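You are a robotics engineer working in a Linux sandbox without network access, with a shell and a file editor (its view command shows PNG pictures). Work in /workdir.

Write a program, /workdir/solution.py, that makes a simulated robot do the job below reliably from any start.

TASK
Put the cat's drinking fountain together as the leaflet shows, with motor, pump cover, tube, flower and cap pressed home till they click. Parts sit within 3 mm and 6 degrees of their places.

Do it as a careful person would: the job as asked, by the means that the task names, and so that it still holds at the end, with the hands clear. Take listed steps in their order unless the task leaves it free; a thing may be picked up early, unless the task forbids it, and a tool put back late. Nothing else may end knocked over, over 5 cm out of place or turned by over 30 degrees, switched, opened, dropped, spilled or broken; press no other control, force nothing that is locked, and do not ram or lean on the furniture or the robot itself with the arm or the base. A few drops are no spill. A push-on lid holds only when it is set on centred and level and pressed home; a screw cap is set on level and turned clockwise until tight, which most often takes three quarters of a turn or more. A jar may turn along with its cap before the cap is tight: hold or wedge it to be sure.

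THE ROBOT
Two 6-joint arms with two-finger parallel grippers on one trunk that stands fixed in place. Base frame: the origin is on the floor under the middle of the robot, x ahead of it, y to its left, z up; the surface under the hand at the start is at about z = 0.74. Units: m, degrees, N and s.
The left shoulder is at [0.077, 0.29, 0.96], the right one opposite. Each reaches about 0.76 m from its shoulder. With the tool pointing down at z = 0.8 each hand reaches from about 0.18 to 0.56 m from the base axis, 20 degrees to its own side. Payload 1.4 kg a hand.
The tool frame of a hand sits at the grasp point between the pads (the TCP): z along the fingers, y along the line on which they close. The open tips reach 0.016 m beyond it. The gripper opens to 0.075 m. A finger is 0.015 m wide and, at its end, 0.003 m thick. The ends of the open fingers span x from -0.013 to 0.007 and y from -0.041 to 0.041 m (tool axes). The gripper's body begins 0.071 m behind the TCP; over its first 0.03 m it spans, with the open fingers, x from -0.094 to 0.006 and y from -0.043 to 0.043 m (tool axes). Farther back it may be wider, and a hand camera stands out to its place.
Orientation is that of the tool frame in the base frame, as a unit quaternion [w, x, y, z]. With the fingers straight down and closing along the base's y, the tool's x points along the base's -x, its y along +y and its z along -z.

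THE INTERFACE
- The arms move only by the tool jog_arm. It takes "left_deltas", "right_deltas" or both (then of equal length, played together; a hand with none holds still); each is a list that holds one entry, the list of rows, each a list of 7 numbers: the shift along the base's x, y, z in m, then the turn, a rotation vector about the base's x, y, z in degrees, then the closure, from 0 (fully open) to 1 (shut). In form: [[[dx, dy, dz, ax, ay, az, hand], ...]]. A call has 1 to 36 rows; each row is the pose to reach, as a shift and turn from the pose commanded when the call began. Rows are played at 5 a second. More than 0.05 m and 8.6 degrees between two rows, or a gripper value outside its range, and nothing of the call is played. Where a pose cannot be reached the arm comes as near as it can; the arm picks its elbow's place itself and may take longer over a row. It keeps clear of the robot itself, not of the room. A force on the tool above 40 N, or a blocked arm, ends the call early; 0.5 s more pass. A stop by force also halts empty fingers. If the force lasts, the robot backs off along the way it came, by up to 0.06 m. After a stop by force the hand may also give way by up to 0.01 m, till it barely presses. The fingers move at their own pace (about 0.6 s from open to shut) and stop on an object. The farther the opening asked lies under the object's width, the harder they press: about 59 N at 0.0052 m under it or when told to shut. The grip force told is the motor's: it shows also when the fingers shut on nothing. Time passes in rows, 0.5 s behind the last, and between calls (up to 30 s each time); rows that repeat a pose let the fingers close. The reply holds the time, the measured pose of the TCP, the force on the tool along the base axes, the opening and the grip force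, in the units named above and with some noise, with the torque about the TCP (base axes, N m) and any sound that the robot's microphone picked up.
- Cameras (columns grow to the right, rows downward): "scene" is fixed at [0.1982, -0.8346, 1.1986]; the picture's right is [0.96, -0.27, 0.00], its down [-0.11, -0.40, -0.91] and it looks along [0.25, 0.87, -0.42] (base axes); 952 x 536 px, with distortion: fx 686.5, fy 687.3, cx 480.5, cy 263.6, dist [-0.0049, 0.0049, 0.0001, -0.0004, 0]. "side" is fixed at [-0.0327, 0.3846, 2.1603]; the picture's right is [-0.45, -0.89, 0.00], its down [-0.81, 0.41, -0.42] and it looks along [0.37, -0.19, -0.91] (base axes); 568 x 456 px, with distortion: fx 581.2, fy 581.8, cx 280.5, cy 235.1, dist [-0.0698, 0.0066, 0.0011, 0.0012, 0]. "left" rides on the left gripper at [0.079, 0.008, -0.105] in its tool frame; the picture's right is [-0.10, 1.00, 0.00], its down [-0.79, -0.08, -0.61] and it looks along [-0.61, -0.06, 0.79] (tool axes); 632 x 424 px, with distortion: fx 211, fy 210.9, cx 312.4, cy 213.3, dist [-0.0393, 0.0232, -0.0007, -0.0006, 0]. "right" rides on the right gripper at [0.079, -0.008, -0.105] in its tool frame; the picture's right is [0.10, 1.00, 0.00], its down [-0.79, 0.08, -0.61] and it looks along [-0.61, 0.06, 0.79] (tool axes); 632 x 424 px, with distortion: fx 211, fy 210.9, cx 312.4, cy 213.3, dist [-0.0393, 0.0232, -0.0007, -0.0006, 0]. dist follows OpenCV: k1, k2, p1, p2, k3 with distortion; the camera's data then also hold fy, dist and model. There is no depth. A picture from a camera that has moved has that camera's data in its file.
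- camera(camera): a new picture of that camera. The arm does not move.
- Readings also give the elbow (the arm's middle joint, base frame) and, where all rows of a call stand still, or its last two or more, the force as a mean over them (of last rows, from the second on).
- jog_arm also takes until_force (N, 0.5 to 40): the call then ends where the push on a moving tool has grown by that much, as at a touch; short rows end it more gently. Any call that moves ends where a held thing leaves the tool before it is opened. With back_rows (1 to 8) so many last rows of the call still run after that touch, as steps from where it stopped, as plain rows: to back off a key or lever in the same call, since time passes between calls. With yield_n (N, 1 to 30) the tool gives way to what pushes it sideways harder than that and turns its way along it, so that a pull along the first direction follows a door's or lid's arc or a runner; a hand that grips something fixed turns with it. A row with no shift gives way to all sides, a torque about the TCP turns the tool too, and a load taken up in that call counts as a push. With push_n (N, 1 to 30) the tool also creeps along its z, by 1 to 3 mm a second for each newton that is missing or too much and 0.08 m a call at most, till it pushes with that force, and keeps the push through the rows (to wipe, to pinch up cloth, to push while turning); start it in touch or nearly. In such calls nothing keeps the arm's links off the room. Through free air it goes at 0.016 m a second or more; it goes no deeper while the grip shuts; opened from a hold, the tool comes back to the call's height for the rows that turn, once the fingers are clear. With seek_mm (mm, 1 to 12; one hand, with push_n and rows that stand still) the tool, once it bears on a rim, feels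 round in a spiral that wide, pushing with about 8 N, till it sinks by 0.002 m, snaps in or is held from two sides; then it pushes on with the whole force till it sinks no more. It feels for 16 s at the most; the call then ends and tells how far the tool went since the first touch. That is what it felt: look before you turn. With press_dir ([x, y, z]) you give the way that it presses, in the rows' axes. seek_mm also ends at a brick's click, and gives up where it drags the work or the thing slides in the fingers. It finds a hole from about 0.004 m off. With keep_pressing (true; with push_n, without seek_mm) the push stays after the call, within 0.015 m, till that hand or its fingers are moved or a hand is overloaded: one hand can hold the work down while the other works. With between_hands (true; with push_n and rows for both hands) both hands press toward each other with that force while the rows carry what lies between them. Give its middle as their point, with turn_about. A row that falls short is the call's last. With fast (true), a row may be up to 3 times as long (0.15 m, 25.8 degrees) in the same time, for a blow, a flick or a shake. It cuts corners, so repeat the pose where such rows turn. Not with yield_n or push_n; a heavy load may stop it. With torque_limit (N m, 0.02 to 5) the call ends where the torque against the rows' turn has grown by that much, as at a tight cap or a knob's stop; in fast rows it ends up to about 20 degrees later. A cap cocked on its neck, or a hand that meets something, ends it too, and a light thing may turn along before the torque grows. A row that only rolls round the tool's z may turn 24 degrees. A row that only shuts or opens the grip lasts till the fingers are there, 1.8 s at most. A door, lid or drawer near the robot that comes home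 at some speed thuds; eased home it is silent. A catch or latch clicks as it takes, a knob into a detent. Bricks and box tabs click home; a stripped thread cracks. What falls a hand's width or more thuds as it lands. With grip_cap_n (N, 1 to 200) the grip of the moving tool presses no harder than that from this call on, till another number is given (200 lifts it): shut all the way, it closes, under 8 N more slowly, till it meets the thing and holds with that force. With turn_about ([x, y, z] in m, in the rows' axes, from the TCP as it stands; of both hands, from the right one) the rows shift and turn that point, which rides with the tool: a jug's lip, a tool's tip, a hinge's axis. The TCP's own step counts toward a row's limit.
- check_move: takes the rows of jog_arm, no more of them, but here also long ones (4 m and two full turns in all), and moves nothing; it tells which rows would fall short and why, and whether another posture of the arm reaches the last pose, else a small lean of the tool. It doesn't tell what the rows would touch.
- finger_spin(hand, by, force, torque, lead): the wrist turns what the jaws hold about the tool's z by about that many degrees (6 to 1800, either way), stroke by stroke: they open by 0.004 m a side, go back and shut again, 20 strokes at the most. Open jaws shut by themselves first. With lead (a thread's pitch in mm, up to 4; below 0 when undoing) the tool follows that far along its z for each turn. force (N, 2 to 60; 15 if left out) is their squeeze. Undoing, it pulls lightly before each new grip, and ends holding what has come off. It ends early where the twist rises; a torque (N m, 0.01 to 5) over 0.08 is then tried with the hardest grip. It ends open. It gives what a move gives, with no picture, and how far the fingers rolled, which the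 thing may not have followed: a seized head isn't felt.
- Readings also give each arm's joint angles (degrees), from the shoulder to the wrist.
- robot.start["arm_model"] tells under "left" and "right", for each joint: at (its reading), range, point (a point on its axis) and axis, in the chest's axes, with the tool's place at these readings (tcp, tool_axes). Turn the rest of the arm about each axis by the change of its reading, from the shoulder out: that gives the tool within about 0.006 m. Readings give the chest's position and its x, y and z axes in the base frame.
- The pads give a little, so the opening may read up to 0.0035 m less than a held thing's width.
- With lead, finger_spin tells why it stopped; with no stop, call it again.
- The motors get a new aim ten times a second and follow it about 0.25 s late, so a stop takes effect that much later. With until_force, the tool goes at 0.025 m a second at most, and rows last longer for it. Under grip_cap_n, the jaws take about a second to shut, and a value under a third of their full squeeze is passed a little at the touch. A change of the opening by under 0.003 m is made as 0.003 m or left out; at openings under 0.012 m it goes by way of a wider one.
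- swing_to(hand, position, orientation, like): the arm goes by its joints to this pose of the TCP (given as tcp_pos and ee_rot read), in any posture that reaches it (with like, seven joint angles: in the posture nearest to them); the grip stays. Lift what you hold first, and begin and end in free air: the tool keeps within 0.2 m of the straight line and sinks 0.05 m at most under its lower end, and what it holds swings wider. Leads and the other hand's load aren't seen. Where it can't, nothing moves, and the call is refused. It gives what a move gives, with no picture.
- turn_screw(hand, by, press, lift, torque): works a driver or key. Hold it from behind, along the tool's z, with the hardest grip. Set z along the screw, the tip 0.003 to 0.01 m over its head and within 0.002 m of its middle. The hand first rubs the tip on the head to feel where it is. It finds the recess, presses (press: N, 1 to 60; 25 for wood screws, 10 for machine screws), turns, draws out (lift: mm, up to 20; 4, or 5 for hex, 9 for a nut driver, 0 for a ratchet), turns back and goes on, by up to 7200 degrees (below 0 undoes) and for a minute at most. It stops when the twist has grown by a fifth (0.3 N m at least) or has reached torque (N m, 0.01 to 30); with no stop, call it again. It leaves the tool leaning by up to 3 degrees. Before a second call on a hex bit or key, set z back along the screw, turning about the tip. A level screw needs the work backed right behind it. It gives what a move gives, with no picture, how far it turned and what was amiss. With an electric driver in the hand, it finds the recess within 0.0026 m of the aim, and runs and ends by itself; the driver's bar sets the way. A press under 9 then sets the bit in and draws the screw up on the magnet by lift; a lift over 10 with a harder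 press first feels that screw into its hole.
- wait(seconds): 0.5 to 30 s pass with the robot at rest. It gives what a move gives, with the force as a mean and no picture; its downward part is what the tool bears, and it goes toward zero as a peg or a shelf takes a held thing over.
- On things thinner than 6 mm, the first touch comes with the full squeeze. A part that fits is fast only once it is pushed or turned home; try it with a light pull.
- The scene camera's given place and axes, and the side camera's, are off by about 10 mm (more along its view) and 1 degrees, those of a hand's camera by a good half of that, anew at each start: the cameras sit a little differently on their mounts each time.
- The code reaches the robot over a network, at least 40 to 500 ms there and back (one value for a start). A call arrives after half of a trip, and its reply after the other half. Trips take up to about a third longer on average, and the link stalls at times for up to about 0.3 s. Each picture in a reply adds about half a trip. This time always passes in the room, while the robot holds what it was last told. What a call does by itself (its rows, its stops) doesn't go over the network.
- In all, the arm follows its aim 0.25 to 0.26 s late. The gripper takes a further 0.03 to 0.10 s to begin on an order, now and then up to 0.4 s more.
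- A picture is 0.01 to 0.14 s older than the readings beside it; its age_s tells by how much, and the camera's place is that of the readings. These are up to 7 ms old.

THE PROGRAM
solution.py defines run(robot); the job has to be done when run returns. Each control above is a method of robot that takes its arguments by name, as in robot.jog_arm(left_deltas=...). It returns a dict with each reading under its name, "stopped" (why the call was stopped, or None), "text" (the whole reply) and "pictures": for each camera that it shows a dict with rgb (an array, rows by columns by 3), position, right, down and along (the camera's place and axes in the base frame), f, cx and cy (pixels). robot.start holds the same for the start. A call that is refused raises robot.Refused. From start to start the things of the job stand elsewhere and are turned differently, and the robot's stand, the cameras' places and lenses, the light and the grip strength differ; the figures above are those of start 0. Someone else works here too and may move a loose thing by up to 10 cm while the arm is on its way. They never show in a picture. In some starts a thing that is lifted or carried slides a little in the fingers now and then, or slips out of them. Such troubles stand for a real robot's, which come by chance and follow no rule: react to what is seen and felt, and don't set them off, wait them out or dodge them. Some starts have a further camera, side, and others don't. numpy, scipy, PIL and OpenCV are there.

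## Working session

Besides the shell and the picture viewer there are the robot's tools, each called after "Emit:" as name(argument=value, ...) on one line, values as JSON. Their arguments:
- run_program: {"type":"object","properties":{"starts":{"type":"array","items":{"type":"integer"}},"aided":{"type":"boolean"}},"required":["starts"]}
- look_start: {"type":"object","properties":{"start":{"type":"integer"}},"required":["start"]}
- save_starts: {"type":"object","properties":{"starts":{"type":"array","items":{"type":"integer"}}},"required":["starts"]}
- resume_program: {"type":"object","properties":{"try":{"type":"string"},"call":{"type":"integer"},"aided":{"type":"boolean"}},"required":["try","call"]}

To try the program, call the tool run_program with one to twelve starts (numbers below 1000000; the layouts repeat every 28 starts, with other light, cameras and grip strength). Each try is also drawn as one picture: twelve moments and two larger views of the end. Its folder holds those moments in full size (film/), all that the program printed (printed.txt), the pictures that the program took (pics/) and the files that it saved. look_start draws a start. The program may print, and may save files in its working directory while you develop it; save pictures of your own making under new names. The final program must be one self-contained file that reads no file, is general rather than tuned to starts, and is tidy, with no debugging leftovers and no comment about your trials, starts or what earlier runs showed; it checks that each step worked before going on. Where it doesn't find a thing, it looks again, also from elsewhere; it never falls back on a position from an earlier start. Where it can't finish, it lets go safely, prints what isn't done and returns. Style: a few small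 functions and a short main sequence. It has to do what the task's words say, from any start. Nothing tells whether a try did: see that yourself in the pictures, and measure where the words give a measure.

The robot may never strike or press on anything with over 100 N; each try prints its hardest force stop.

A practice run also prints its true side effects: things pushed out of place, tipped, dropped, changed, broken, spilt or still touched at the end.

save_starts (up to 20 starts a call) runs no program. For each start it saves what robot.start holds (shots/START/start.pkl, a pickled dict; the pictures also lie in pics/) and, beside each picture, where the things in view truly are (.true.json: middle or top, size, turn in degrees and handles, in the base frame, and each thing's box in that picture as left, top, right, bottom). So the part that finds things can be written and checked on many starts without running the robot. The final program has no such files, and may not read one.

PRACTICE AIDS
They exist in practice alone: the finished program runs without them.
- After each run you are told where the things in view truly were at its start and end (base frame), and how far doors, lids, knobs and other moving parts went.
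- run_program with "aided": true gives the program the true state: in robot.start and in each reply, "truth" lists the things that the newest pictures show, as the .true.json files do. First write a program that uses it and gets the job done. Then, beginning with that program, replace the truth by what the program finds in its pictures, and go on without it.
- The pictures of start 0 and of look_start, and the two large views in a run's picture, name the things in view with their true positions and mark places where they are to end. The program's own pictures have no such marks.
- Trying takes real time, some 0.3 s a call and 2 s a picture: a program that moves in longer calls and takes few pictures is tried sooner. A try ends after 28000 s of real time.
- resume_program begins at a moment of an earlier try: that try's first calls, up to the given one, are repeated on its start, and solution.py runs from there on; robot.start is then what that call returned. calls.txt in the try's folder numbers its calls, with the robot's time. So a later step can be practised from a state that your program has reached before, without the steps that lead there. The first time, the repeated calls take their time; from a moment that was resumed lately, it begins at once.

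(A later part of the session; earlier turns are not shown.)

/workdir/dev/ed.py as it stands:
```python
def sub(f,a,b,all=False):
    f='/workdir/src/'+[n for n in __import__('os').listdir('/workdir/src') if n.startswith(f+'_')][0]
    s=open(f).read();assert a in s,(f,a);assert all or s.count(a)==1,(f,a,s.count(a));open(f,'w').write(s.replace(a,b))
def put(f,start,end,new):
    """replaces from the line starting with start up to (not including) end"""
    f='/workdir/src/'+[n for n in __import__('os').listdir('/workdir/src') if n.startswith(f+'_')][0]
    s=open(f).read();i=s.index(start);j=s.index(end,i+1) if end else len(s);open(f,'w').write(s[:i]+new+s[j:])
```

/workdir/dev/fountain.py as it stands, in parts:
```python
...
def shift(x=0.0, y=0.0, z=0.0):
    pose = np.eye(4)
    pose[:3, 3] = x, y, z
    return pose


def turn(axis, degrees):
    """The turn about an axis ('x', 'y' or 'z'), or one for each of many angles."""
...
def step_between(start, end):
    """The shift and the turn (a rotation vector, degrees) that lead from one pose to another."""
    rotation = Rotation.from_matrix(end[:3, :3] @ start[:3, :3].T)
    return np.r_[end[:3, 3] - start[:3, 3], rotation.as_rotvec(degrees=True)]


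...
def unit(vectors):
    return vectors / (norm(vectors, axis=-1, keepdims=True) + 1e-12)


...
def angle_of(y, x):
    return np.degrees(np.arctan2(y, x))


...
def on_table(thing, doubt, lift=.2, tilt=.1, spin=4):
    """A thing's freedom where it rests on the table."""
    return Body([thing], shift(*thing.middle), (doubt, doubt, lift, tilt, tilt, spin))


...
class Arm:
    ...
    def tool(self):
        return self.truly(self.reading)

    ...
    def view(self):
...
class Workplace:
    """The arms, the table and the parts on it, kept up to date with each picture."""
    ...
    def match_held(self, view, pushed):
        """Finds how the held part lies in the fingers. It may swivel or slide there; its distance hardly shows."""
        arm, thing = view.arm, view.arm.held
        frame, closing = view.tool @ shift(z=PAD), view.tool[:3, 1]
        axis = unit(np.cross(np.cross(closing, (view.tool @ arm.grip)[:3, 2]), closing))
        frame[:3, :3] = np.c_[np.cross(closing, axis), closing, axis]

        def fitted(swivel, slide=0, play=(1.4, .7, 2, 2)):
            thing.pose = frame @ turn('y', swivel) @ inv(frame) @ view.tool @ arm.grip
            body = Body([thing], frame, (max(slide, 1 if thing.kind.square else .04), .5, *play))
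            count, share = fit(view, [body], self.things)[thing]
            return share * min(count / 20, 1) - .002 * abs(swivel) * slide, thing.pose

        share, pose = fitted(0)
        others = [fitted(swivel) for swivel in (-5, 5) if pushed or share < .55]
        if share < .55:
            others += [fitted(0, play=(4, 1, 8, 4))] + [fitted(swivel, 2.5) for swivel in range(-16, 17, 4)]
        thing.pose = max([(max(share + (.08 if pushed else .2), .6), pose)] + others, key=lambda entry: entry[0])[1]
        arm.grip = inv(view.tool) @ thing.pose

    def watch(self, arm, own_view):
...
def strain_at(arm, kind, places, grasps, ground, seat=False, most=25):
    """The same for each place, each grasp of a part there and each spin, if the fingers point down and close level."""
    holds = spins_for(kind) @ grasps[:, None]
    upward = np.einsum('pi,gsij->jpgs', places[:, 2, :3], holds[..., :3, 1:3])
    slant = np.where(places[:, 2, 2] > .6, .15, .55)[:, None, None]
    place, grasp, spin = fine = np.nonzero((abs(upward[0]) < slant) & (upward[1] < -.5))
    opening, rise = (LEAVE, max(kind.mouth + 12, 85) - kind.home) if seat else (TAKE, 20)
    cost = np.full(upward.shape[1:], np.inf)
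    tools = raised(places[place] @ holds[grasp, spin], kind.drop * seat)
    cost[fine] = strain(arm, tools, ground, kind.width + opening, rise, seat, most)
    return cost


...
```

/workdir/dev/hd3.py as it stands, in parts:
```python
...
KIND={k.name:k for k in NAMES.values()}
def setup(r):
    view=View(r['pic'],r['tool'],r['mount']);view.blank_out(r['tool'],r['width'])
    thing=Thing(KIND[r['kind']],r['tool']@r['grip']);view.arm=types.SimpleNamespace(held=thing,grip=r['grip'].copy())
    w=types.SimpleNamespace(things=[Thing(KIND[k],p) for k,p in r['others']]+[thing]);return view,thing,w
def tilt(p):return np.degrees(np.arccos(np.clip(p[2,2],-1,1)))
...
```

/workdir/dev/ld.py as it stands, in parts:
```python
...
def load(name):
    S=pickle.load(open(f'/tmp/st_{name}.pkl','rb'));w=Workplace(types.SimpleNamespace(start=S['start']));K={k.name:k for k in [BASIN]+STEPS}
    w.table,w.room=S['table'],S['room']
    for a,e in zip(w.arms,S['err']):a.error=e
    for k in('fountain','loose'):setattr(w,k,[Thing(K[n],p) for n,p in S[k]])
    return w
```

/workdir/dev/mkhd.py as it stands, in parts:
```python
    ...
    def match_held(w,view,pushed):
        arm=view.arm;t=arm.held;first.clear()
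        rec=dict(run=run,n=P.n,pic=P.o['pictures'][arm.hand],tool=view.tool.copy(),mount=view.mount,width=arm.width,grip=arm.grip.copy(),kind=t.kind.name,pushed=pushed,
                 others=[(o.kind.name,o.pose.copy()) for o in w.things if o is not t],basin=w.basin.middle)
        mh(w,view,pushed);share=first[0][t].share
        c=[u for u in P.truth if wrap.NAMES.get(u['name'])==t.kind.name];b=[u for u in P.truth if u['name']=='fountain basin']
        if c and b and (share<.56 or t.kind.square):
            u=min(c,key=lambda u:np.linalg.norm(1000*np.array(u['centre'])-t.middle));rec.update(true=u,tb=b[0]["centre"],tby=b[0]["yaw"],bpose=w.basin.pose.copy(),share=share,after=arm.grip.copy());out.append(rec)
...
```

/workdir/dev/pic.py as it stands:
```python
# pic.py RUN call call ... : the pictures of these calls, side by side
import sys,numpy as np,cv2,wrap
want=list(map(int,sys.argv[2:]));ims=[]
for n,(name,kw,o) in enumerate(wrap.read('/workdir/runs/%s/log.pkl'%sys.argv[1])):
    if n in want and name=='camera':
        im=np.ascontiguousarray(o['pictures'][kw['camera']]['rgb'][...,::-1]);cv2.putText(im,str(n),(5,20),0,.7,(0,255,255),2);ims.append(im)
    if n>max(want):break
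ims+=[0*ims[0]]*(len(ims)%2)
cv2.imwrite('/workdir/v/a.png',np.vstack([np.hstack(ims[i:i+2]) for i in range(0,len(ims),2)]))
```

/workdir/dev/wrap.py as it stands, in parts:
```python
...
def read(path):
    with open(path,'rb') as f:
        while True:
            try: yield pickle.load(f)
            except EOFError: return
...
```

```bash
cd /workdir/dev; mkdir -p hd_old; mv hd/* hd_old/; PYTHONPATH=.:$PYTHONPATH timeout 560 python mkhd.py 045_start143 044_start55 044_start44 044_start79
```

```text
045_start143 36
044_start55 26
044_start44 17
044_start44 End('replay ends at 1117: camera')
044_start79 10
```

```bash
cd /workdir/dev; cat > hd6.py <<'E'
from hd3 import *
def yaw(p):return angle_of(p[1,0],p[0,0])
for f in sorted(glob.glob('hd/*.pkl')):
    for r in pickle.load(open(f,'rb')):
        if not KIND[r['kind']].square:continue
        t0=time.time();view,thing,w=setup(r);Workplace.match_held(w,view,r['pushed']);dt=time.time()-t0
        e=1000*(np.array(r['true']['centre'])-r['tb'])-(thing.middle-r['basin'])
        dy=((r['true']['yaw']-r['tby'])-(yaw(thing.pose)-yaw(r['bpose']))+45)%90-45
        p=thing.pose;m=fit(view,[on_table(thing,.01,.01,.01,.01)],w.things,search=False)[thing]
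        print(r['run'][:3],r['run'][9:],r['n'],r['kind'][:8],'P'*r['pushed'],'%.2f -> %.2f'%(r['share'],m.share),'tilt',r['true']['tilt'],'%.0f'%tilt(p),'yaw err %.0f'%dy,e,'%.1fs'%dt)
E
PYTHONPATH=.:$PYTHONPATH timeout 560 python hd6.py | cut -c1-110
```

```text
044 44 732 filter h  0.87 -> 0.88 tilt 1 1 yaw err -0 [-0.2 -0.4 -1.5] 0.0s
044 44 739 filter h  0.79 -> 0.79 tilt 1 1 yaw err -0 [-0.7  1.2 -0.2] 0.0s
044 44 742 filter h  0.79 -> 0.79 tilt 1 0 yaw err -1 [-0.7  2.4 -2.9] 0.0s
044 44 749 filter h  0.80 -> 0.80 tilt 0 0 yaw err 0 [-0.2  4.3 -2.5] 0.0s
044 44 753 filter h  0.79 -> 0.79 tilt 0 0 yaw err -0 [ 0.8  4.1 -3.3] 0.0s
044 44 760 filter h  0.79 -> 0.80 tilt 0 0 yaw err -0 [-1.2  2.6 -2.6] 0.0s
044 44 763 filter h  0.80 -> 0.80 tilt 0 0 yaw err 0 [-0.3  1.9 -2.7] 0.0s
044 44 780 filter h P 0.82 -> 0.82 tilt 0 0 yaw err 0 [-0.6  3.6 -1.4] 0.1s
044 44 956 dish  0.41 -> 0.85 tilt 1 2 yaw err -0 [ 0.8  0.1 -0.8] 0.2s
044 44 976 dish  0.92 -> 0.92 tilt 1 2 yaw err -0 [ 2.5  1.5 -1.8] 0.0s
044 44 983 dish  0.92 -> 0.92 tilt 1 1 yaw err 0 [ 3.9  1.6 -2.2] 0.0s
044 44 987 dish  0.81 -> 0.80 tilt 1 1 yaw err 0 [-1.8  1.3 -0.2] 0.0s
044 44 993 dish  0.89 -> 0.89 tilt 0 0 yaw err 0 [ 1.  -1.8 -0.5] 0.0s
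044 44 1000 dish  0.89 -> 0.89 tilt 1 0 yaw err -0 [-0.5 -0.1  0. ] 0.0s
044 44 1013 dish P 0.90 -> 0.89 tilt 0 1 yaw err -0 [ 0.9 -1.7  1.2] 0.1s
044 55 468 filter h  0.94 -> 0.94 tilt 0 0 yaw err 0 [-2.5 -0.3 -1.6] 0.0s
044 55 476 filter h  0.91 -> 0.91 tilt 1 1 yaw err 0 [-0.2  1.8 -0.8] 0.0s
044 55 479 filter h  0.92 -> 0.92 tilt 0 1 yaw err 0 [ 1.   3.7 -1. ] 0.0s
044 55 486 filter h  0.92 -> 0.92 tilt 0 0 yaw err 0 [ 0.7  4.8 -0.7] 0.0s
044 55 493 filter h  0.92 -> 0.92 tilt 0 0 yaw err 1 [ 1.5  4.7 -0.7] 0.0s
044 55 496 filter h  0.92 -> 0.92 tilt 0 0 yaw err 1 [ 0.5  4.7 -0.8] 0.0s
044 55 503 filter h P 0.91 -> 0.91 tilt 0 0 yaw err 0 [0.8 4.3 0.1] 0.1s
044 55 511 filter h  0.92 -> 0.92 tilt 0 0 yaw err 1 [ 1.1  3.4 -1. ] 0.0s
044 55 517 filter h  0.92 -> 0.92 tilt 0 0 yaw err 1 [ 0.7  3.8 -0.7] 0.0s
044 55 523 filter h P 0.91 -> 0.91 tilt 0 0 yaw err 1 [ 0.6  3.8 -0.1] 0.1s
044 55 531 filter h  0.92 -> 0.92 tilt 0 0 yaw err 1 [-0.3  3.8 -0.7] 0.0s
044 55 538 filter h  0.92 -> 0.92 tilt 0 0 yaw err 1 [ 0.   3.2 -0.4] 0.0s
044 55 541 filter h  0.92 -> 0.92 tilt 0 0 yaw err 1 [ 0.2  4.  -1. ] 0.0s
044 55 559 filter h P 0.94 -> 0.94 tilt 0 0 yaw err 1 [0.2 2.9 0.3] 0.1s
044 55 768 dish  0.72 -> 0.72 tilt 0 1 yaw err 1 [ 2.2 -0.2 -0.9] 0.0s
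044 55 770 dish  0.68 -> 0.68 tilt 1 1 yaw err 1 [ 2.6 -2.8 -0.7] 0.0s
044 55 772 dish  0.70 -> 0.70 tilt 0 0 yaw err 0 [ 1.6 -1.2 -0.5] 0.0s
044 55 774 dish  0.71 -> 0.72 tilt 0 0 yaw err 0 [ 0.3 -1.9  0. ] 0.0s
044 55 794 dish  0.49 -> 0.81 tilt 1 1 yaw err -0 [-0.2  1.3 -2. ] 0.2s
044 55 803 dish  0.85 -> 0.85 tilt 1 1 yaw err 0 [-1.6 -0.2  1.7] 0.0s
044 55 806 dish  0.85 -> 0.85 tilt 1 1 yaw err 0 [-0.5  1.1  2.1] 0.0s
044 55 813 dish  0.83 -> 0.83 tilt 1 0 yaw err 1 [-0.5  0.   1.1] 0.0s
044 55 819 dish  0.83 -> 0.83 tilt 0 0 yaw err 1 [-0.6  0.9 -0.2] 0.0s
044 55 831 dish P 0.80 -> 0.80 tilt 0 0 yaw err 1 [ 0.3  0.5 -0.5] 0.1s
044 79 511 filter h  0.91 -> 0.91 tilt 1 1 yaw err -0 [-2.2 -0.9 -1.2] 0.0s
044 79 518 filter h  0.91 -> 0.92 tilt 1 0 yaw err -0 [-1.8  0.8 -4.9] 0.0s
044 79 521 filter h  0.91 -> 0.91 tilt 1 0 yaw err 0 [-0.  -0.5  1. ] 0.0s
044 79 526 filter h  0.92 -> 0.92 tilt 0 0 yaw err 0 [ 0.6 -1.3  0.1] 0.0s
044 79 543 filter h P 0.91 -> 0.91 tilt 0 1 yaw err -0 [ 1.  -0.5  1.7] 0.1s
044 79 695 dish  0.78 -> 0.79 tilt 0 1 yaw err 0 [ 2.4 -0.2 -0.6] 0.0s
044 79 702 dish  0.82 -> 0.82 tilt 1 1 yaw err -0 [ 3.  -1.5 -2.9] 0.0s
044 79 705 dish  0.82 -> 0.82 tilt 1 0 yaw err -0 [ 0.5 -2.  -0.1] 0.0s
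044 79 709 dish  0.81 -> 0.81 tilt 1 0 yaw err 0 [ 0.6 -2.3 -0.5] 0.0s
044 79 721 dish P 0.81 -> 0.83 tilt 0 0 yaw err 0 [ 0.6 -2.   0.8] 0.1s
045 143 472 filter h  0.94 -> 0.94 tilt 1 1 yaw err -0 [-0.4 -5.1 -2. ] 0.0s
045 143 479 filter h  0.92 -> 0.93 tilt 1 1 yaw err -0 [ 0.9 -4.  -0.3] 0.0s
045 143 482 filter h  0.92 -> 0.92 tilt 0 0 yaw err 0 [-1.  -2.2  1.1] 0.0s
045 143 487 filter h  0.92 -> 0.92 tilt 0 0 yaw err -0 [-0.2 -1.8  1. ] 0.0s
045 143 505 filter h P 0.93 -> 0.93 tilt 0 0 yaw err -0 [-0.2 -1.9  1.3] 0.1s
045 143 647 dish  0.53 -> 0.89 tilt 1 1 yaw err -1 [-0.4 -5.6 -0.9] 0.2s
045 143 649 dish  0.89 -> 0.88 tilt 1 0 yaw err -0 [-0.1 -1.6 -0.8] 0.0s
045 143 651 dish  0.88 -> 0.88 tilt 1 0 yaw err -0 [ 0.5 -2.3 -3.5] 0.0s
045 143 653 dish  0.91 -> 0.90 tilt 1 0 yaw err -0 [ 1.8 -1.8 -5. ] 0.0s
045 143 779 dish  0.86 -> 0.86 tilt 1 2 yaw err -0 [-0.8  4.  -0.7] 0.0s
045 143 787 dish  0.14 -> 0.15 tilt 3 1 yaw err -8 [ 3.   1.1 -7.9] 0.3s
045 143 792 dish  0.17 -> 0.17 tilt 4 1 yaw err -7 [ 4.   0.6 -7.9] 0.3s
045 143 799 dish  0.15 -> 0.14 tilt 4 1 yaw err -9 [ 3.4 -1.5 -6. ] 0.3s
045 143 809 dish P 0.14 -> 0.14 tilt 20 2 yaw err -7 [ 0.2 -8.8 -0.8] 0.3s
045 143 819 dish P 0.17 -> 0.17 tilt 11 1 yaw err -8 [ 0.6 -7.1 -3.6] 0.3s
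045 143 834 dish P 0.20 -> 0.21 tilt 0 1 yaw err -9 [ 2.9 -4.5 -1.8] 0.3s
045 143 844 dish P 0.23 -> 0.22 tilt 0 1 yaw err -8 [  4.3 -10.4  -3.1] 0.3s
045 143 853 dish P 0.20 -> 0.21 tilt 0 1 yaw err -7 [  3.2 -10.7  -3.4] 0.3s
045 143 863 dish P 0.22 -> 0.23 tilt 0 1 yaw err -6 [  4.7 -12.1  -3.4] 0.3s
045 143 872 dish P 0.25 -> 0.25 tilt 0 0 yaw err -5 [ -1.6 -10.3  -4.2] 0.3s
045 143 881 dish P 0.24 -> 0.24 tilt 0 1 yaw err -4 [ 1.7 -7.1 -5.5] 0.3s
045 143 914 dish  0.81 -> 0.83 tilt 1 1 yaw err 1 [ 8.9 10.1 -2.2] 0.0s
045 143 970 dish  0.84 -> 0.83 tilt 1 1 yaw err 0 [11.9 -4.6 -0.3] 0.0s
045 143 1006 dish  0.90 -> 0.91 tilt 1 1 yaw err 0 [10.6 -6.   0.1] 0.0s
045 143 1013 dish  0.30 -> 0.33 tilt 3 1 yaw err -0 [ 3.2 -7.3 -3.5] 0.3s
045 143 1016 dish  0.40 -> 0.86 tilt 2 3 yaw err 3 [ 1.7 -3.4  1. ] 0.3s
045 143 1019 dish  0.90 -> 0.89 tilt 1 1 yaw err 2 [ 1.  -0.   1.7] 0.0s
045 143 1022 dish  0.89 -> 0.89 tilt 1 0 yaw err 2 [ 0.9 -0.4 -0.7] 0.0s
045 143 1029 dish  0.88 -> 0.88 tilt 1 0 yaw err 1 [ 2.4 -2.8 -0.4] 0.0s
045 143 1036 dish  0.89 -> 0.88 tilt 1 0 yaw err 1 [ 1.5 -2.6 -1.1] 0.0s
045 143 1043 dish  0.89 -> 0.89 tilt 0 0 yaw err 0 [ 1.9 -1.9 -0.1] 0.0s
045 143 1057 dish P 0.80 -> 0.80 tilt 0 0 yaw err 0 [ 1.3 -1.   0.3] 0.1s
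```

```bash
cd /workdir/dev; cat > hd7.py <<'E'
from hd3 import *
from itertools import product
def yaw(p):return angle_of(p[1,0],p[0,0])
for r in pickle.load(open('hd/045_start143.pkl','rb')):
    if r['share']>.5 or not KIND[r['kind']].square:continue
    t0=time.time();view,thing,w=setup(r);arm=view.arm
    frame, closing = view.tool @ shift(z=PAD), view.tool[:3, 1]
    axis = unit(np.cross(np.cross(closing, (view.tool @ arm.grip)[:3, 2]), closing))
    frame[:3, :3] = np.c_[np.cross(closing, axis), closing, axis]
    out=[]
    for sw,sp in product(range(-16,17,4),range(-15,16,5)):
        thing.pose = frame @ turn('y', sw) @ turn('z',sp) @ inv(frame) @ view.tool @ arm.grip
        m=fit(view,[Body([thing],frame,(2.5,.5,4,2,2,2))],w.things)[thing];out.append((m.share,sw,sp,thing.pose))
    out.sort(key=lambda o:-o[0]);thing.pose=out[0][3]
    e=1000*(np.array(r['true']['centre'])-r['tb'])-(thing.middle-r['basin'])
    dy=((r['true']['yaw']-r['tby'])-(yaw(thing.pose)-yaw(r['bpose']))+45)%90-45
    print(r['n'],'true',r['true']['tilt'],'%.0f'%tilt(thing.pose),'yaw %.0f'%dy,e,' '.join('%.2f(%d,%d)'%o[:3] for o in out[:5]),step_between(inv(frame)@view.tool@arm.grip,inv(frame)@thing.pose),'%.1fs'%(time.time()-t0))
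E
PYTHONPATH=.:$PYTHONPATH timeout 560 python hd7.py | cut -c1-190
```

```text
787 true 3 2 yaw 0 [ 1.7 -0.  -2. ] 0.83(0,-10) 0.83(-4,-10) 0.42(-8,-10) 0.41(-12,-10) 0.37(-4,5) [  2.6   0.2  -5.9   0.7  -3.  -10.2] 1.5s
792 true 4 3 yaw 0 [ 2.6 -1.  -1.7] 0.74(0,-10) 0.66(-4,-10) 0.43(-8,-10) 0.38(-8,-5) 0.36(0,-5) [ 3.   0.1 -6.   0.4 -3.3 -8.3] 1.5s
799 true 4 4 yaw -0 [ 4.2 -1.9 -0.7] 0.90(0,-10) 0.90(4,-10) 0.89(8,-10) 0.37(4,5) 0.35(-8,-10) [-1.7  1.2 -5.8  1.3  4.3 -9.3] 1.6s
809 true 20 19 yaw 5 [ 4.4 -6.4  0.6] 0.51(16,-10) 0.29(-8,-15) 0.29(12,-10) 0.28(-16,-5) 0.27(16,-15) [ -9.5   1.   -2.   -0.5  16.8 -10.2] 1.5s
819 true 11 11 yaw 2 [ 2.8 -5.8  0.5] 0.93(12,-10) 0.92(8,-10) 0.39(12,5) 0.39(8,5) 0.33(-4,-10) [ -5.9   1.1  -3.    0.1  10.6 -10.2] 1.6s
834 true 0 1 yaw 1 [ 1.8 -5.6  2.1] 0.83(0,-10) 0.82(-4,-10) 0.40(8,-10) 0.40(4,-10) 0.38(0,5) [  0.7   0.9  -4.3   1.2  -0.3 -10. ] 1.6s
844 true 0 1 yaw 1 [  3.  -11.7   1. ] 0.85(-4,-10) 0.85(0,-10) 0.53(4,-10) 0.37(8,-10) 0.36(-12,-10) [  1.3   0.3  -3.6   0.8  -0.  -10.6] 1.6s
853 true 0 1 yaw 2 [  1.7 -12.    1.1] 0.85(0,-10) 0.63(-4,-10) 0.39(4,-10) 0.38(8,-10) 0.34(0,5) [ 1.7  0.2 -4.   0.9 -0.2 -9.6] 1.6s
863 true 0 1 yaw 1 [  3.1 -13.3   1.5] 0.82(-4,-10) 0.62(-8,-10) 0.62(0,-10) 0.38(8,-10) 0.38(4,-10) [ 2.   0.  -4.3  1.  -0.6 -8.6] 1.6s
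872 true 0 1 yaw 4 [ -2.9 -13.    1.4] 0.47(0,-10) 0.38(-4,-10) 0.37(0,5) 0.35(4,-10) 0.31(0,-5) [ 2.9  0.9 -5.2  0.7 -0.6 -9.4] 1.5s
881 true 0 1 yaw 2 [ 0.5 -8.5  1.8] 0.58(0,-5) 0.47(-4,-10) 0.43(0,-10) 0.33(4,-5) 0.30(-16,-10) [ 1.3 -0.5 -6.2  0.1  0.7 -7.2] 1.5s
1013 true 3 3 yaw 3 [ 2.3 -8.  -1.9] 0.87(-4,-5) 0.85(-8,-5) 0.77(0,-5) 0.41(8,-5) 0.40(4,-5) [ 3.3  0.1 -3.7  0.2 -3.7 -4.8] 1.5s
1016 true 2 2 yaw 3 [ 1.8 -3.3  1.1] 0.82(-4,-5) 0.56(0,-5) 0.46(4,-5) 0.44(-4,0) 0.43(-8,-5) [ 1.8 -0.2 -1.6 -0.2 -2.2 -3.2] 1.6s
```

```bash
cd /workdir/dev; cat > e2.py <<'E'
from ed import *
sub('h','''        def fitted(swivel, slide=0, play=(1.4, .7, 2, 2)):
            thing.pose = frame @ turn('y', swivel) @ inv(frame) @ view.tool @ arm.grip
''','''        def fitted(swivel, slide=0, play=(1.4, .7, 2, 2), spin=0):
            thing.pose = frame @ turn('y', swivel) @ turn('z', spin) @ inv(frame) @ view.tool @ arm.grip
''')
sub('h','''            others += [fitted(0, play=(4, 1, 8, 4))] + [fitted(swivel, 2.5) for swivel in range(-16, 17, 4)]
''','''            others += [fitted(0, play=(4, 1, 8, 4))] + [fitted(swivel, 2.5) for swivel in range(-16, 17, 4)]
        if share < .55 and thing.kind.square:
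            others += [fitted(swivel, 2.5, (4, 2, 2, 2), spin) for swivel, spin in product(range(-18, 19, 3), repeat=2)]
''')
sub('i','''np.nonzero((abs(upward[0]) < slant) & (upward[1] < -.5))''','''np.nonzero((abs(upward[0]) < slant) & (upward[1] < (-.25 if arm.held else -.5)))''')
E
python e2.py; PYTHONPATH=.:$PYTHONPATH timeout 560 python hd6.py | grep -v " 0\.[01]s" | cut -c1-110; ./q 044_start44 60 160 150 | grep -v "SINK\| sink \|unload" | head -120
```

```text
044 44 956 dish  0.41 -> 0.85 tilt 1 2 yaw err -0 [ 0.8  0.  -0.8] 2.8s
044 55 794 dish  0.49 -> 0.82 tilt 1 1 yaw err -0 [-0.2  1.3 -2. ] 3.4s
045 143 647 dish  0.53 -> 0.89 tilt 1 1 yaw err -1 [-0.4 -5.6 -0.9] 3.1s
045 143 787 dish  0.14 -> 0.84 tilt 3 2 yaw err 0 [ 1.7 -0.  -2. ] 4.5s
045 143 792 dish  0.17 -> 0.84 tilt 4 4 yaw err 0 [ 2.7 -1.  -1.9] 4.4s
045 143 799 dish  0.15 -> 0.90 tilt 4 4 yaw err -0 [ 4.2 -1.9 -0.7] 4.6s
045 143 809 dish P 0.14 -> 0.93 tilt 20 20 yaw err 4 [ 4.3 -6.6  1.9] 4.4s
045 143 819 dish P 0.17 -> 0.93 tilt 11 11 yaw err 2 [ 2.8 -5.8  0.6] 4.3s
045 143 834 dish P 0.20 -> 0.84 tilt 0 1 yaw err 1 [ 1.8 -5.6  2.1] 4.3s
045 143 844 dish P 0.23 -> 0.84 tilt 0 1 yaw err 2 [  3.  -11.7   1. ] 4.4s
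045 143 853 dish P 0.20 -> 0.85 tilt 0 1 yaw err 2 [  1.7 -12.    1.1] 4.3s
045 143 863 dish P 0.22 -> 0.83 tilt 0 1 yaw err 1 [  3.1 -13.4   1.6] 4.3s
045 143 872 dish P 0.25 -> 0.61 tilt 0 1 yaw err 2 [ -0.9 -11.3   0.2] 4.4s
045 143 881 dish P 0.24 -> 0.88 tilt 0 2 yaw err 2 [ 0.6 -8.8  0.6] 4.4s
045 143 1013 dish  0.30 -> 0.87 tilt 3 3 yaw err 3 [ 2.3 -8.  -1.9] 4.4s
045 143 1016 dish  0.40 -> 0.86 tilt 2 3 yaw err 3 [ 1.7 -3.4  1. ] 4.3s
#60 r steer [401.5 100.6 759.8] L[-0.3 0.6 0.] F 0.6 w 33.6 
#61 @r [0.6 0.1 -0.7 -0.2 -0.4 0.] basi 117/100
#62 r set_fingers [402.5 101.4 758.8] L[-0.7 -0.1 0.3] F 0.9 w 17.0 
#63 r pick [401.3 101.6 775.9] L[0.5 -0.3 3.2] F -1.1 w 16.8 e[0.6 -2. -1.1] f31.1/11 t93.8/94
#64 follow motor [453.5 394.3 755.] -> [453.5 394.3 755.] False true off [1.5 -2.3 -0.]
#64 @r [-0.4 -0.2 -0.5 -0.1 -0.1 0.] h0.95 e[1.5 -1.8 -0.3] f29.9/11 t93.1/94 basi 129/96
#64 PUT_DOWN right [516.8 -575. 754.3]
#66 r travel [464.1 -542.8 816.5] L[0.5 -2.3 0.6] F -0.3 w 16.8 e[-4.2 6.5 2.3] f71.7/55 t93.8/95
#67 @r [0.3 1.7 2.7 0.6 -0.5 0.2] h0.85 e[-4.5 4.7 -0.3] f74.2/55 t93.6/95 
#68 r steer [464.7 -547.7 785.1] L[-0.5 2.9 -1.4] F 0.5 w 16.8 e[-2.9 6.5 0.4] f41.1/22 t94.5/96
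#69 r steer [463.6 -545.5 782.8] L[0. 3.7 -0.4] F 0.1 w 16.8 e[-3.8 5.2 0.9] f38.3/19 t94.1/95
#70 @r [-1.2 0.3 0.7 0.3 -0.5 0.1] h0.95 e[-2.7 4.9 0.1] f39.4/19 t94.3/95 
#71 r steer [463.9 -543.4 765.3] L[0.3 2.3 -0.9] F 0.7 w 16.8 e[-2.2 5.1 0.4] f20.9/2 t94.2/95
#72 @r [-0. -0.2 1.2 0.1 -0.5 -0.] h0.87 e[-2.2 5.2 -0.8] f22.2/2 t94.3/95 
#76 RELEASE right 34
#77 r set_fingers [463.6 -543.6 760.1] L[0.6 2.3 -0.8] F 0.2 w 33.8 e[-2.8 4.2 -1.4] f15.7/-7 t94.1/94
#78 r release [465.7 -544.4 795.4] L[-1.5 3.1 1.8] F -1.2 w 33.8 
#79 @r [-0.1 0.7 -1.1 0.1 -0.3 0.1] 
#79 SLIDE_BASIN [-100. 20. 0.]
#80 r travel [304. -414. 972.3] L[-0.9 3. -0.4] F -0.1 w 33.8 
#81 l travel [505.6 -10.9 847.9] L[0. -0.1 -1.5] F -0.2 w 55.7 
#82 l set_fingers [507.4 -12. 848.9] L[-1.9 1.1 -1.] F -0.0 w 29.7 
#83 follow basin [590.6 24.5 774.6] -> [590.6 24.5 774.6] False true off [-100.6 -1.5 0.4]
#83 @l [0.2 2.2 -1.3 0.2 -0.1 -0.] filt 138/67
#84 l steer [505.3 -10.3 829.1] L[-1.4 0.3 1.8] F -0.1 w 29.7 
#85 follow basin [590.6 24.5 774.6] -> [590.6 24.5 774.6] False true off [-100.6 -1.5 0.4]
#85 @l [1.5 1.9 0.6 -0. -0.2 0.2] filt 139/62 filt 50/67 filt 138/51
#86 l steer [505.8 -11. 832.2] L[-1.6 0.2 1.5] F -0.1 w 29.7 
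#87 follow basin [590.6 24.5 774.6] -> [590.6 24.5 774.6] False true off [-100.6 -1.5 0.4]
#87 @l [-0.4 0.1 -0.5 -0. -0.1 -0.] filt 139/64 filt 56/62 filt 138/55
#87 LOSE basin [590.6 24.5 774.6] true off [-100.6 -1.5 0.4]
#87 TROUBLE Trouble the basin is not where it was
#87 SEARCH 
#88 l travel [492.4 75. 940.2] L[-1.6 0.8 1.3] F -0.2 w 29.7 
#89 l set_fingers [491.3 75.2 938.8] L[1.1 -0.2 1.4] F -0.5 w 75.0 
#90 follow basin [590.6 24.5 774.6] -> [590.6 24.5 774.6] False true off [-100.6 -1.5 0.4]
#90 LOSE basin [590.6 24.5 774.6] true off [-100.6 -1.5 0.4]
#90 @l [0. -0.4 0.8 -0.1 -0. 0.1] filt 139/66
#91 l travel [529. 169.5 940.8] L[1.6 0.6 0.6] F -0.7 w 75.0 
#92 follow basin [590.6 24.5 774.6] -> [590.6 24.5 774.6] False true off [-100.6 -1.5 0.4]
#92 LOSE basin [590.6 24.5 774.6] true off [-100.6 -1.5 0.4]
#92 follow filter [435.1 -89. 748.4] -> [435.1 -89. 748.4] False true off [0.9 1. -0.4]
#92 @l [-0.2 -1.1 -0.4 0. -0. -0.] 
#93 l travel [436.6 -10.9 941.6] L[-0.4 1.4 -1.6] F -0.7 w 75.0 
#94 follow basin [590.6 24.5 774.6] -> [590.6 24.5 774.6] False true off [-100.6 -1.5 0.4]
#94 LOSE basin [590.6 24.5 774.6] true off [-100.6 -1.5 0.4]
#94 @l [-0.6 0.1 0.3 0. -0. -0.1] 
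#95 l travel [571.6 391. 929.2] L[0.5 -0.7 0.8] F -0.8 w 75.0 
#96 follow basin [590.6 24.5 774.6] -> [590.6 24.5 774.6] False true off [-100.6 -1.5 0.4]
#96 LOSE basin [590.6 24.5 774.6] true off [-100.6 -1.5 0.4]
#96 @l [0.3 -1.5 0.1 -0.1 -0.1 -0.] 
#97 l travel [563.2 164.6 928.4] L[-1. 0.8 1.6] F -0.8 w 75.0 
#98 follow basin [590.6 24.5 774.6] -> [590.6 24.5 774.6] False true off [-100.6 -1.5 0.4]
#98 LOSE basin [590.6 24.5 774.6] true off [-100.6 -1.5 0.4]
#98 @l [0.5 1.3 -1.4 0.2 -0.1 0.] trid 16/68
#99 l travel [441.8 -19.5 952.4] L[1.2 -1.9 -2.4] F -0.5 w 75.0 
#100 follow basin [590.6 24.5 774.6] -> [590.6 24.5 774.6] False true off [-100.6 -1.5 0.4]
#100 LOSE basin [590.6 24.5 774.6] true off [-100.6 -1.5 0.4]
#100 @l [0. -0.3 0.9 -0. -0.1 0.1] 
#101 l travel [432.2 148.4 937.8] L[-1.3 1.7 2.2] F -0.5 w 75.0 
#102 follow basin [590.6 24.5 774.6] -> [590.6 24.5 774.6] False true off [-100.6 -1.5 0.4]
#102 LOSE basin [590.6 24.5 774.6] true off [-100.6 -1.5 0.4]
#102 @l [-0.2 0.9 0.9 -0.1 -0.1 0.1] filt 139/67
#103 l travel [452.7 371.6 919.9] L[1.2 -2. 0.] F -0.3 w 75.0 
#104 follow basin [590.6 24.5 774.6] -> [590.6 24.5 774.6] False true off [-100.6 -1.5 0.4]
#104 LOSE basin [590.6 24.5 774.6] true off [-100.6 -1.5 0.4]
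#104 @l [-0.5 -0.5 1. -0.1 -0. 0.1] 
#105 l travel [282.6 358.5 929.] L[-0.5 1. 1.] F 0.0 w 75.0 
#106 follow basin [590.6 24.5 774.6] -> [590.6 24.5 774.6] False true off [-100.6 -1.5 0.4]
#106 LOSE basin [590.6 24.5 774.6] true off [-100.6 -1.5 0.4]
#106 @l [0.9 -0.6 1.3 -0.1 -0.2 -0.] 
#107 l travel [251.8 139.9 930.8] L[-0.2 -0.5 -0.7] F -0.7 w 75.0 
#108 follow basin [590.6 24.5 774.6] -> [590.6 24.5 774.6] False true off [-100.6 -1.5 0.4]
#108 LOSE basin [590.6 24.5 774.6] true off [-100.6 -1.5 0.4]
#108 @l [0.1 0.2 0.2 -0.1 -0.1 0.] 
#109 l travel [305.6 416.8 971.1] L[-1. -2.6 -1.2] F -0.4 w 75.0 
#110 follow basin [590.6 24.5 774.6] -> [590.6 24.5 774.6] False true off [-100.6 -1.5 0.4]
#110 LOSE basin [590.6 24.5 774.6] true off [-100.6 -1.5 0.4]
#110 @l [-0.4 -0.4 0.4 -0.1 -0. -0.1] 
#111 l travel [368.3 270.3 949.1] L[0.5 2.6 0.9] F -0.5 w 75.0 
#112 follow basin [590.6 24.5 774.6] -> [590.6 24.5 774.6] False true off [-100.6 -1.5 0.4]
#112 LOSE basin [590.6 24.5 774.6] true off [-100.6 -1.5 0.4]
#112 @l [-0.4 0.2 0. 0. -0. -0.] 
#113 l travel [338.1 104.5 949.5] L[0.4 0.5 0.5] F -0.7 w 75.0 
#114 follow basin [590.6 24.5 774.6] -> [590.6 24.5 774.6] False true off [-100.6 -1.5 0.4]
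#114 LOSE basin [590.6 24.5 774.6] true off [-100.6 -1.5 0.4]
#114 @l [0.1 0.4 -0.9 -0. -0. 0.] 
#115 l travel [482.1 55. 971.6] L[2.2 0.1 -1.7] F -0.6 w 75.0 
#116 follow basin [590.6 24.5 774.6] -> [590.6 24.5 774.6] False true off [-100.6 -1.5 0.4]
#116 LOSE basin [590.6 24.5 774.6] true off [-100.6 -1.5 0.4]
#116 @l [0.8 1.1 -1.5 0. 0.1 0.1] 
#117 l travel [550.1 275.9 970.3] L[-0.8 -1.5 -0.3] F 0.8 w 75.0 
#118 follow basin [590.6 24.5 774.6] -> [590.6 24.5 774.6] False true off [-100.6 -1.5 0.4]
#118 LOSE basin [590.6 24.5 774.6] true off [-100.6 -1.5 0.4]
#118 @l [-0.1 -0.7 -1.2 -0. -0.1 0.] 
#119 l travel [495.3 475.9 968.3] L[0.5 0.2 1.7] F -0.2 w 75.0 
#120 @l [0.4 -0.5 0.6 -0.2 -0. -0.1] moto 17/59
#121 l travel [307.8 413. 970.4] L[-3.1 1. -0.4] F -0.5 w 75.0 
#122 r travel [569. -390.9 928.7] L[3.1 0.6 1.4] F -0.2 w 33.8 
#123 r set_fingers [569. -390.7 928.2] L[0. -0.2 0.5] F -0.2 w 75.0 
#124 @r [-0.4 -0.1 0.1 -0.1 -0.3 0.] tube 32/56
#125 r travel [562.5 -166.4 933.] L[-0.2 0.8 -2.5] F -1.3 w 75.0 
#126 follow basin [590.6 24.5 774.6] -> [590.6 24.5 774.6] False true off [-100.6 -1.5 0.4]
#126 LOSE basin [590.6 24.5 774.6] true off [-100.6 -1.5 0.4]
#126 @r [-0.4 0.6 -1.6 -0.2 -0.5 0.] 
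#127 r travel [447.1 23.9 948.1] L[-4.1 -2.5 1.8] F 0.5 w 75.0 
#128 follow basin [590.6 24.5 774.6] -> [590.6 24.5 774.6] False true off [-100.6 -1.5 0.4]
#128 LOSE basin [590.6 24.5 774.6] true off [-100.6 -1.5 0.4]
#128 @r [0.6 -0.2 0.5 -0.2 -0.1 -0.] 
#129 r travel [431.3 -152.6 940.7] L[-0.4 2.5 -0.7] F -0.2 w 75.0 
#130 follow basin [590.6 24.5 774.6] -> [590.6 24.5 774.6] False true off [-100.6 -1.5 0.4]
#130 LOSE basin [590.6 24.5 774.6] true off [-100.6 -1.5 0.4]
#130 @r [-0.1 -0.5 0.5 -0.1 -0.1 -0.] filt 79/68 filt 138/65
#131 r travel [452.4 -369.5 920.6] L[1.5 0.1 -0.6] F -0.5 w 75.0 
#132 follow basin [590.6 24.5 774.6] -> [590.6 24.5 774.6] False true off [-100.6 -1.5 0.4]
#132 LOSE basin [590.6 24.5 774.6] true off [-100.6 -1.5 0.4]
#132 @r [0.2 0.8 1.5 -0.1 -0.3 0.1] 
#133 r travel [278.8 -358.2 928.6] L[3.3 -1.3 1.5] F -0.3 w 75.0 
#134 follow basin [590.6 24.5 774.6] -> [590.6 24.5 774.6] False true off [-100.6 -1.5 0.4]
#134 LOSE basin [590.6 24.5 774.6] true off [-100.6 -1.5 0.4]
```

```bash
cd /workdir/dev; cat > yb.py <<'E'
import sys,numpy as np
from wrap import read
run,nm=sys.argv[1:3];last=None
for n,(name,kw,o) in enumerate(read(f'/workdir/runs/{run}/log.pkl')):
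    if n>int(sys.argv[3]):break
    for u in o.get('truth') or []:
        if u['name']==nm:
            c=np.r_[np.array(u['centre'])*1000,u['yaw']]
            if last is None or abs(c-last).max()>2:print(n,c.round(),u['tilt']);last=c
E
PYTHONPATH=.:$PYTHONPATH timeout 100 python yb.py 044_start44 'fountain basin' 400; ./q 044_start44 150 260 150 | grep "True\|TROUBLE\|SLIDE\|PICK\|slide"; PYTHONPATH=.:$PYTHONPATH timeout 200 python pic.py 044_start44 83 87 90 94 102 128; grep -h "follow basin" ../runs/0[234]*/trace.txt | grep True | wc -l;  grep "follow basin" ../runs/0[234]*/trace.txt | grep True | sed 's/.*runs.//; s/.trace.txt//' | cut -c1-150 | head -40
```

```text
0 [ 590.   26.  775. -125.] 0
81 [ 490.   23.  775. -138.] 0
300 [ 489.   37.  775. -141.] 0
301 [ 492.   53.  775. -141.] 0
#154 TROUBLE Trouble the basin is not where it was
#214 SLIDE_BASIN [-110. 20. 0.]
#220 TROUBLE Trouble the basin is not where it was
53
022_start3:#895   follow basin [469.1  37.4 775.2] -> [468.5  54.5 775.2] True true off [ 4.5 -5.5 -0.2]
024_start37:#789   follow basin [478.9   4.4 774.9] -> [486.5  -8.8 775.1] True true off [ 1.5  8.8 -0.1]
024_start42:#924   follow basin [454.8  77.8 775. ] -> [458.4  73.5 775.5] True true off [ 1.6  6.5 -0.5]
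026_start21:#158   follow basin [514.7 -38.8 774.7] -> [516.8 -51.2 775. ] True true off [-1.8  0.2 -0. ]
026_start55:#812   follow basin [500.  193.9 774. ] -> [503.9 207.9 774.1] True true off [-3.9 -8.9  0.9]
027_start49:#126   follow basin [518.9   9.9 774.8] -> [521.8   0.9 774.9] True true off [1.2 0.1 0.1]
028_start62:#229   follow basin [421.8 -68.6 774.8] -> [419.7 -53.3 774.8] True true off [  4.3 -19.7   0.2]
028_start62:#241   follow basin [419.6 -50.9 774.8] -> [422.  -71.2 775. ] True true off [ 2.  -1.8  0. ]
028_start73:#808   follow basin [450.7  -7.9 775. ] -> [461.8   2.  775.2] True true off [-1.8 -3.  -0.2]
029_start78:#29   follow basin [524.9  23.6 774.8] -> [553.2  11.7 774.8] True true off [ 0.8 -2.7  0.2]
029_start78:#96   follow basin [456.5  13.5 775.1] -> [481.6  20.6 775.3] True true off [ 1.4 -1.6 -0.3]
029_start79:#75   follow basin [447.5 -43.4 774.8] -> [447.3 -53.6 775.3] True true off [ 1.7 -0.4 -0.3]
029_start80:#290   follow basin [492.1  12.6 774.6] -> [486.9  31.5 774.5] True true off [  7.1 -19.5   0.5]
029_start80:#704   follow basin [487.3  28.  775. ] -> [497.8   4.  774.1] True true off [-3.8  8.   0.9]
030_start81:#179   follow basin [557.7 -45.4 774.5] -> [554.2 -49.7 774. ] True true off [3.8 4.7 1. ]
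034_start58:#317   follow basin [438.3  -5.2 775.1] -> [434.  -18.1 775. ] True true off [4.  0.1 0. ]
034_start62:#239   follow basin [419.1 -63.4 774.5] -> [420.5 -61.  774.5] True true off [ -0.5 -12.    0.5]
034_start79:#75   follow basin [447.6 -42.4 774.8] -> [446.7 -52.  775.2] True true off [ 2.3 -2.  -0.2]
036_start116:#1019   follow basin [480.1 -30.  775. ] -> [496.4 -82.4 775. ] True true off [-17.4  51.4   0. ]
036_start116:#1022   follow basin [496.4 -82.4 775. ] -> [480.1 -28.5 775.4] True true off [-1.1 -2.5 -0.4]
036_start122:#897   follow basin [514.4  45.3 774.6] -> [515.2  45.2 774.9] True true off [-2.2 -0.2  0.1]
037_start136:#29   follow basin [569.3 -68.  774.7] -> [ 575.3 -114.6  774.7] True true off [-1.3  0.6  0.3]
038_start128:#83   follow basin [587.9  20.9 774.6] -> [565.   79.3 773.9] True true off [-0.   2.7  1.1]
038_start133:#394   follow basin [523.4  31.1 774.5] -> [524.   21.7 774.5] True true off [1.  0.3 0.5]
038_start133:#973   follow basin [522.9  17.6 774.8] -> [523.2  28.4 774.8] True true off [ 1.8 -6.4  0.2]
038_start133:#976   follow basin [523.2  28.4 774.8] -> [522.   17.4 775.2] True true off [ 3.   4.6 -0.2]
038_start136:#117   follow basin [476.6  34.5 774.5] -> [486.2  26.3 774.6] True true off [-1.2  0.7  0.4]
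038_start137:#708   follow basin [464.1 -52.7 775.1] -> [463.1 -53.7 775.2] True true off [ 4.9  4.7 -0.2]
039_start141:#122   follow basin [460.1 -78.4 774.7] -> [473.  -86.4 774.8] True true off [ 2.  -0.6  0.2]
041_start147:#261   follow basin [472.4  22.8 774.2] -> [469.8  11.6 774.2] True true off [1.2 0.4 0.8]
041_start149:#285   follow basin [478.8   8.8 774.6] -> [478.8  -3.7 774.6] True true off [4.2 3.7 0.4]
041_start157:#130   follow basin [459.1  12.9 775. ] -> [460.   -0.3 774.9] True true off [0.  0.3 0.1]
041_start158:#112   follow basin [410.9 -68.3 774.8] -> [421.7 -71.2 775. ] True true off [ 4.3 -1.8 -0. ]
042_start155:#701   follow basin [474.7 -16.8 774.8] -> [478.6 -29.2 773.8] True true off [0.4 5.2 1.2]
042_start163:#112   follow basin [446.1 -40.7 774.6] -> [447.3 -54.1 774.7] True true off [1.7 1.1 0.3]
042_start163:#851   follow basin [449.5 -45.8 775. ] -> [444.8 -46.4 775.3] True true off [ 4.2 -6.6 -0.3]
042_start169:#369   follow basin [460.3 -69.2 774.7] -> [462.3 -81.6 774.9] True true off [ 2.7 -0.4  0.1]
042_start179:#79   follow basin [ 447.1 -113.2  775.4] -> [ 458.5 -110.8  775.2] True true off [-1.5  0.8 -0.2]
044_start133:#124   follow basin [515.5  29.  774.6] -> [523.6  19.8 774.5] True true off [-0.6 -0.8  0.5]
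044_start133:#188   follow basin [511.1  29.7 774.9] -> [523.4  19.3 774.8] True true off [-0.4 -0.3  0.2]
```

View /workdir/v/a.png

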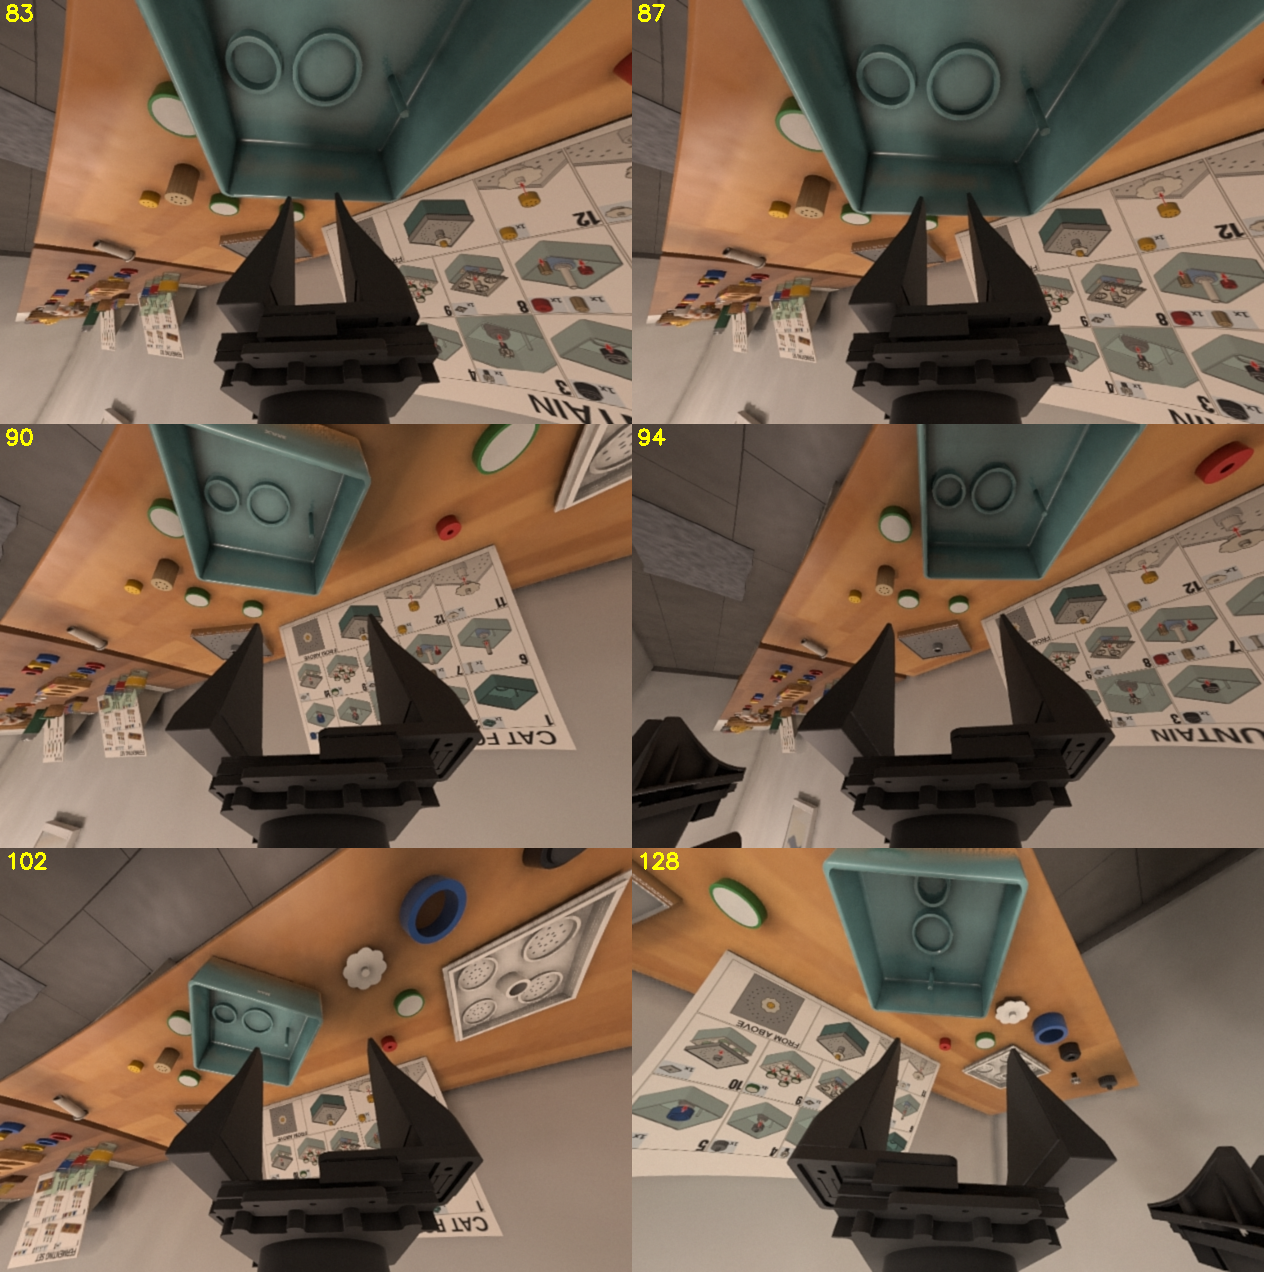

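```bash
cd /workdir/dev; cat > mv2.py <<'E'
import sys,glob,os,numpy as np
from wrap import read
from multiprocessing import Pool
def job(f):
    last={};out=[];tcp={}
    for n,(name,kw,o) in enumerate(read(f)):
        for h in('left','right'):
            if h+'_tcp_pos' in o:tcp[h]=np.array(o[h+'_tcp_pos'])*1000
        T=[u for u in o.get('truth') or [] if u['name']!='carbon filter']
        for u in T:
            c=np.r_[np.array(u['centre'])*1000,u['yaw']];l=last.get(u['name'])
            if l is not None and np.linalg.norm((c-l[0])[:2])>18 and abs(c[2]-l[0][2])<1.5 and c[2]<778 and n-l[1]<4 and u['tilt']==l[2]:
                w=[o.get(h+'_width') for h in('left','right')]
                if min(np.linalg.norm(c[:3]-t)-(0 if u['name']!='fountain basin' else 0) for t in tcp.values())>45 and not(u['name']=='fountain basin' and min(x or 1 for x in w)<.006):
                    out.append('%s #%d %s moved %s turned %.0f'%(f.split('/')[-2],n,u['name'],(c-l[0])[:2].round(),(c[3]-l[0][3]+180)%360-180))
            last[u['name']]=c,n,u['tilt']
    return out
if __name__=='__main__':
    fs=[f for f in sorted(glob.glob('/workdir/runs/0[34]*/log.pkl'))];print(len(fs))
    for o in Pool(2).imap(job,fs):
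        for l in o[:4]:print(l,flush=True)
E
PYTHONPATH=.:$PYTHONPATH timeout 570 python mv2.py > /tmp/mv2.txt; grep -v "filter holder\|dish" /tmp/mv2.txt | head -70;  grep "filter holder\|dish" /tmp/mv2.txt | head -30
```

```text
67
034_start58 #75 mineral cartridge moved [18. 57.] turned 0
034_start62 #311 mineral cartridge moved [10. 53.] turned -2
038_start128 #79 fountain basin moved [-25.  56.] turned 1
038_start137 #242 pump sleeve moved [-71.  -3.] turned -1
039_start141 #113 fountain basin moved [-24.   4.] turned 1
039_start142 #81 pump motor moved [55. 71.] turned 6
039_start151 #883 bubbler cap moved [-28.  43.] turned 1
041_start158 #199 pump cover moved [23. 61.] turned -1
041_start160 #27 flower spout moved [15. 96.] turned 0
041_start162 #409 flower spout moved [-29.  58.] turned -5
041_start165 #91 pump motor moved [-47.  37.] turned -1
042_start155 #69 pump motor moved [-43.  47.] turned 4
044_start184 #362 mineral cartridge moved [37. 58.] turned 0
044_start44 #81 fountain basin moved [-100.   -3.] turned -13
044_start58 #471 mineral cartridge moved [ 31. -23.] turned -3
035_start45 #191 drinking dish moved [ 92. -27.] turned 2
039_start150 #548 filter holder moved [-21.   0.] turned -1
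039_start150 #552 filter holder moved [-18.  -2.] turned -1
039_start150 #554 filter holder moved [-23.   0.] turned 0
039_start150 #556 filter holder moved [-21.  -2.] turned 0
039_start151 #699 drinking dish moved [-22.  -1.] turned -3
039_start151 #701 drinking dish moved [-21.   3.] turned 1
040_start150 #548 filter holder moved [-21.   0.] turned -1
040_start150 #552 filter holder moved [-18.  -2.] turned -1
040_start150 #554 filter holder moved [-23.   0.] turned 0
040_start150 #556 filter holder moved [-21.  -2.] turned 0
042_start179 #661 drinking dish moved [-19.  -2.] turned -4
```

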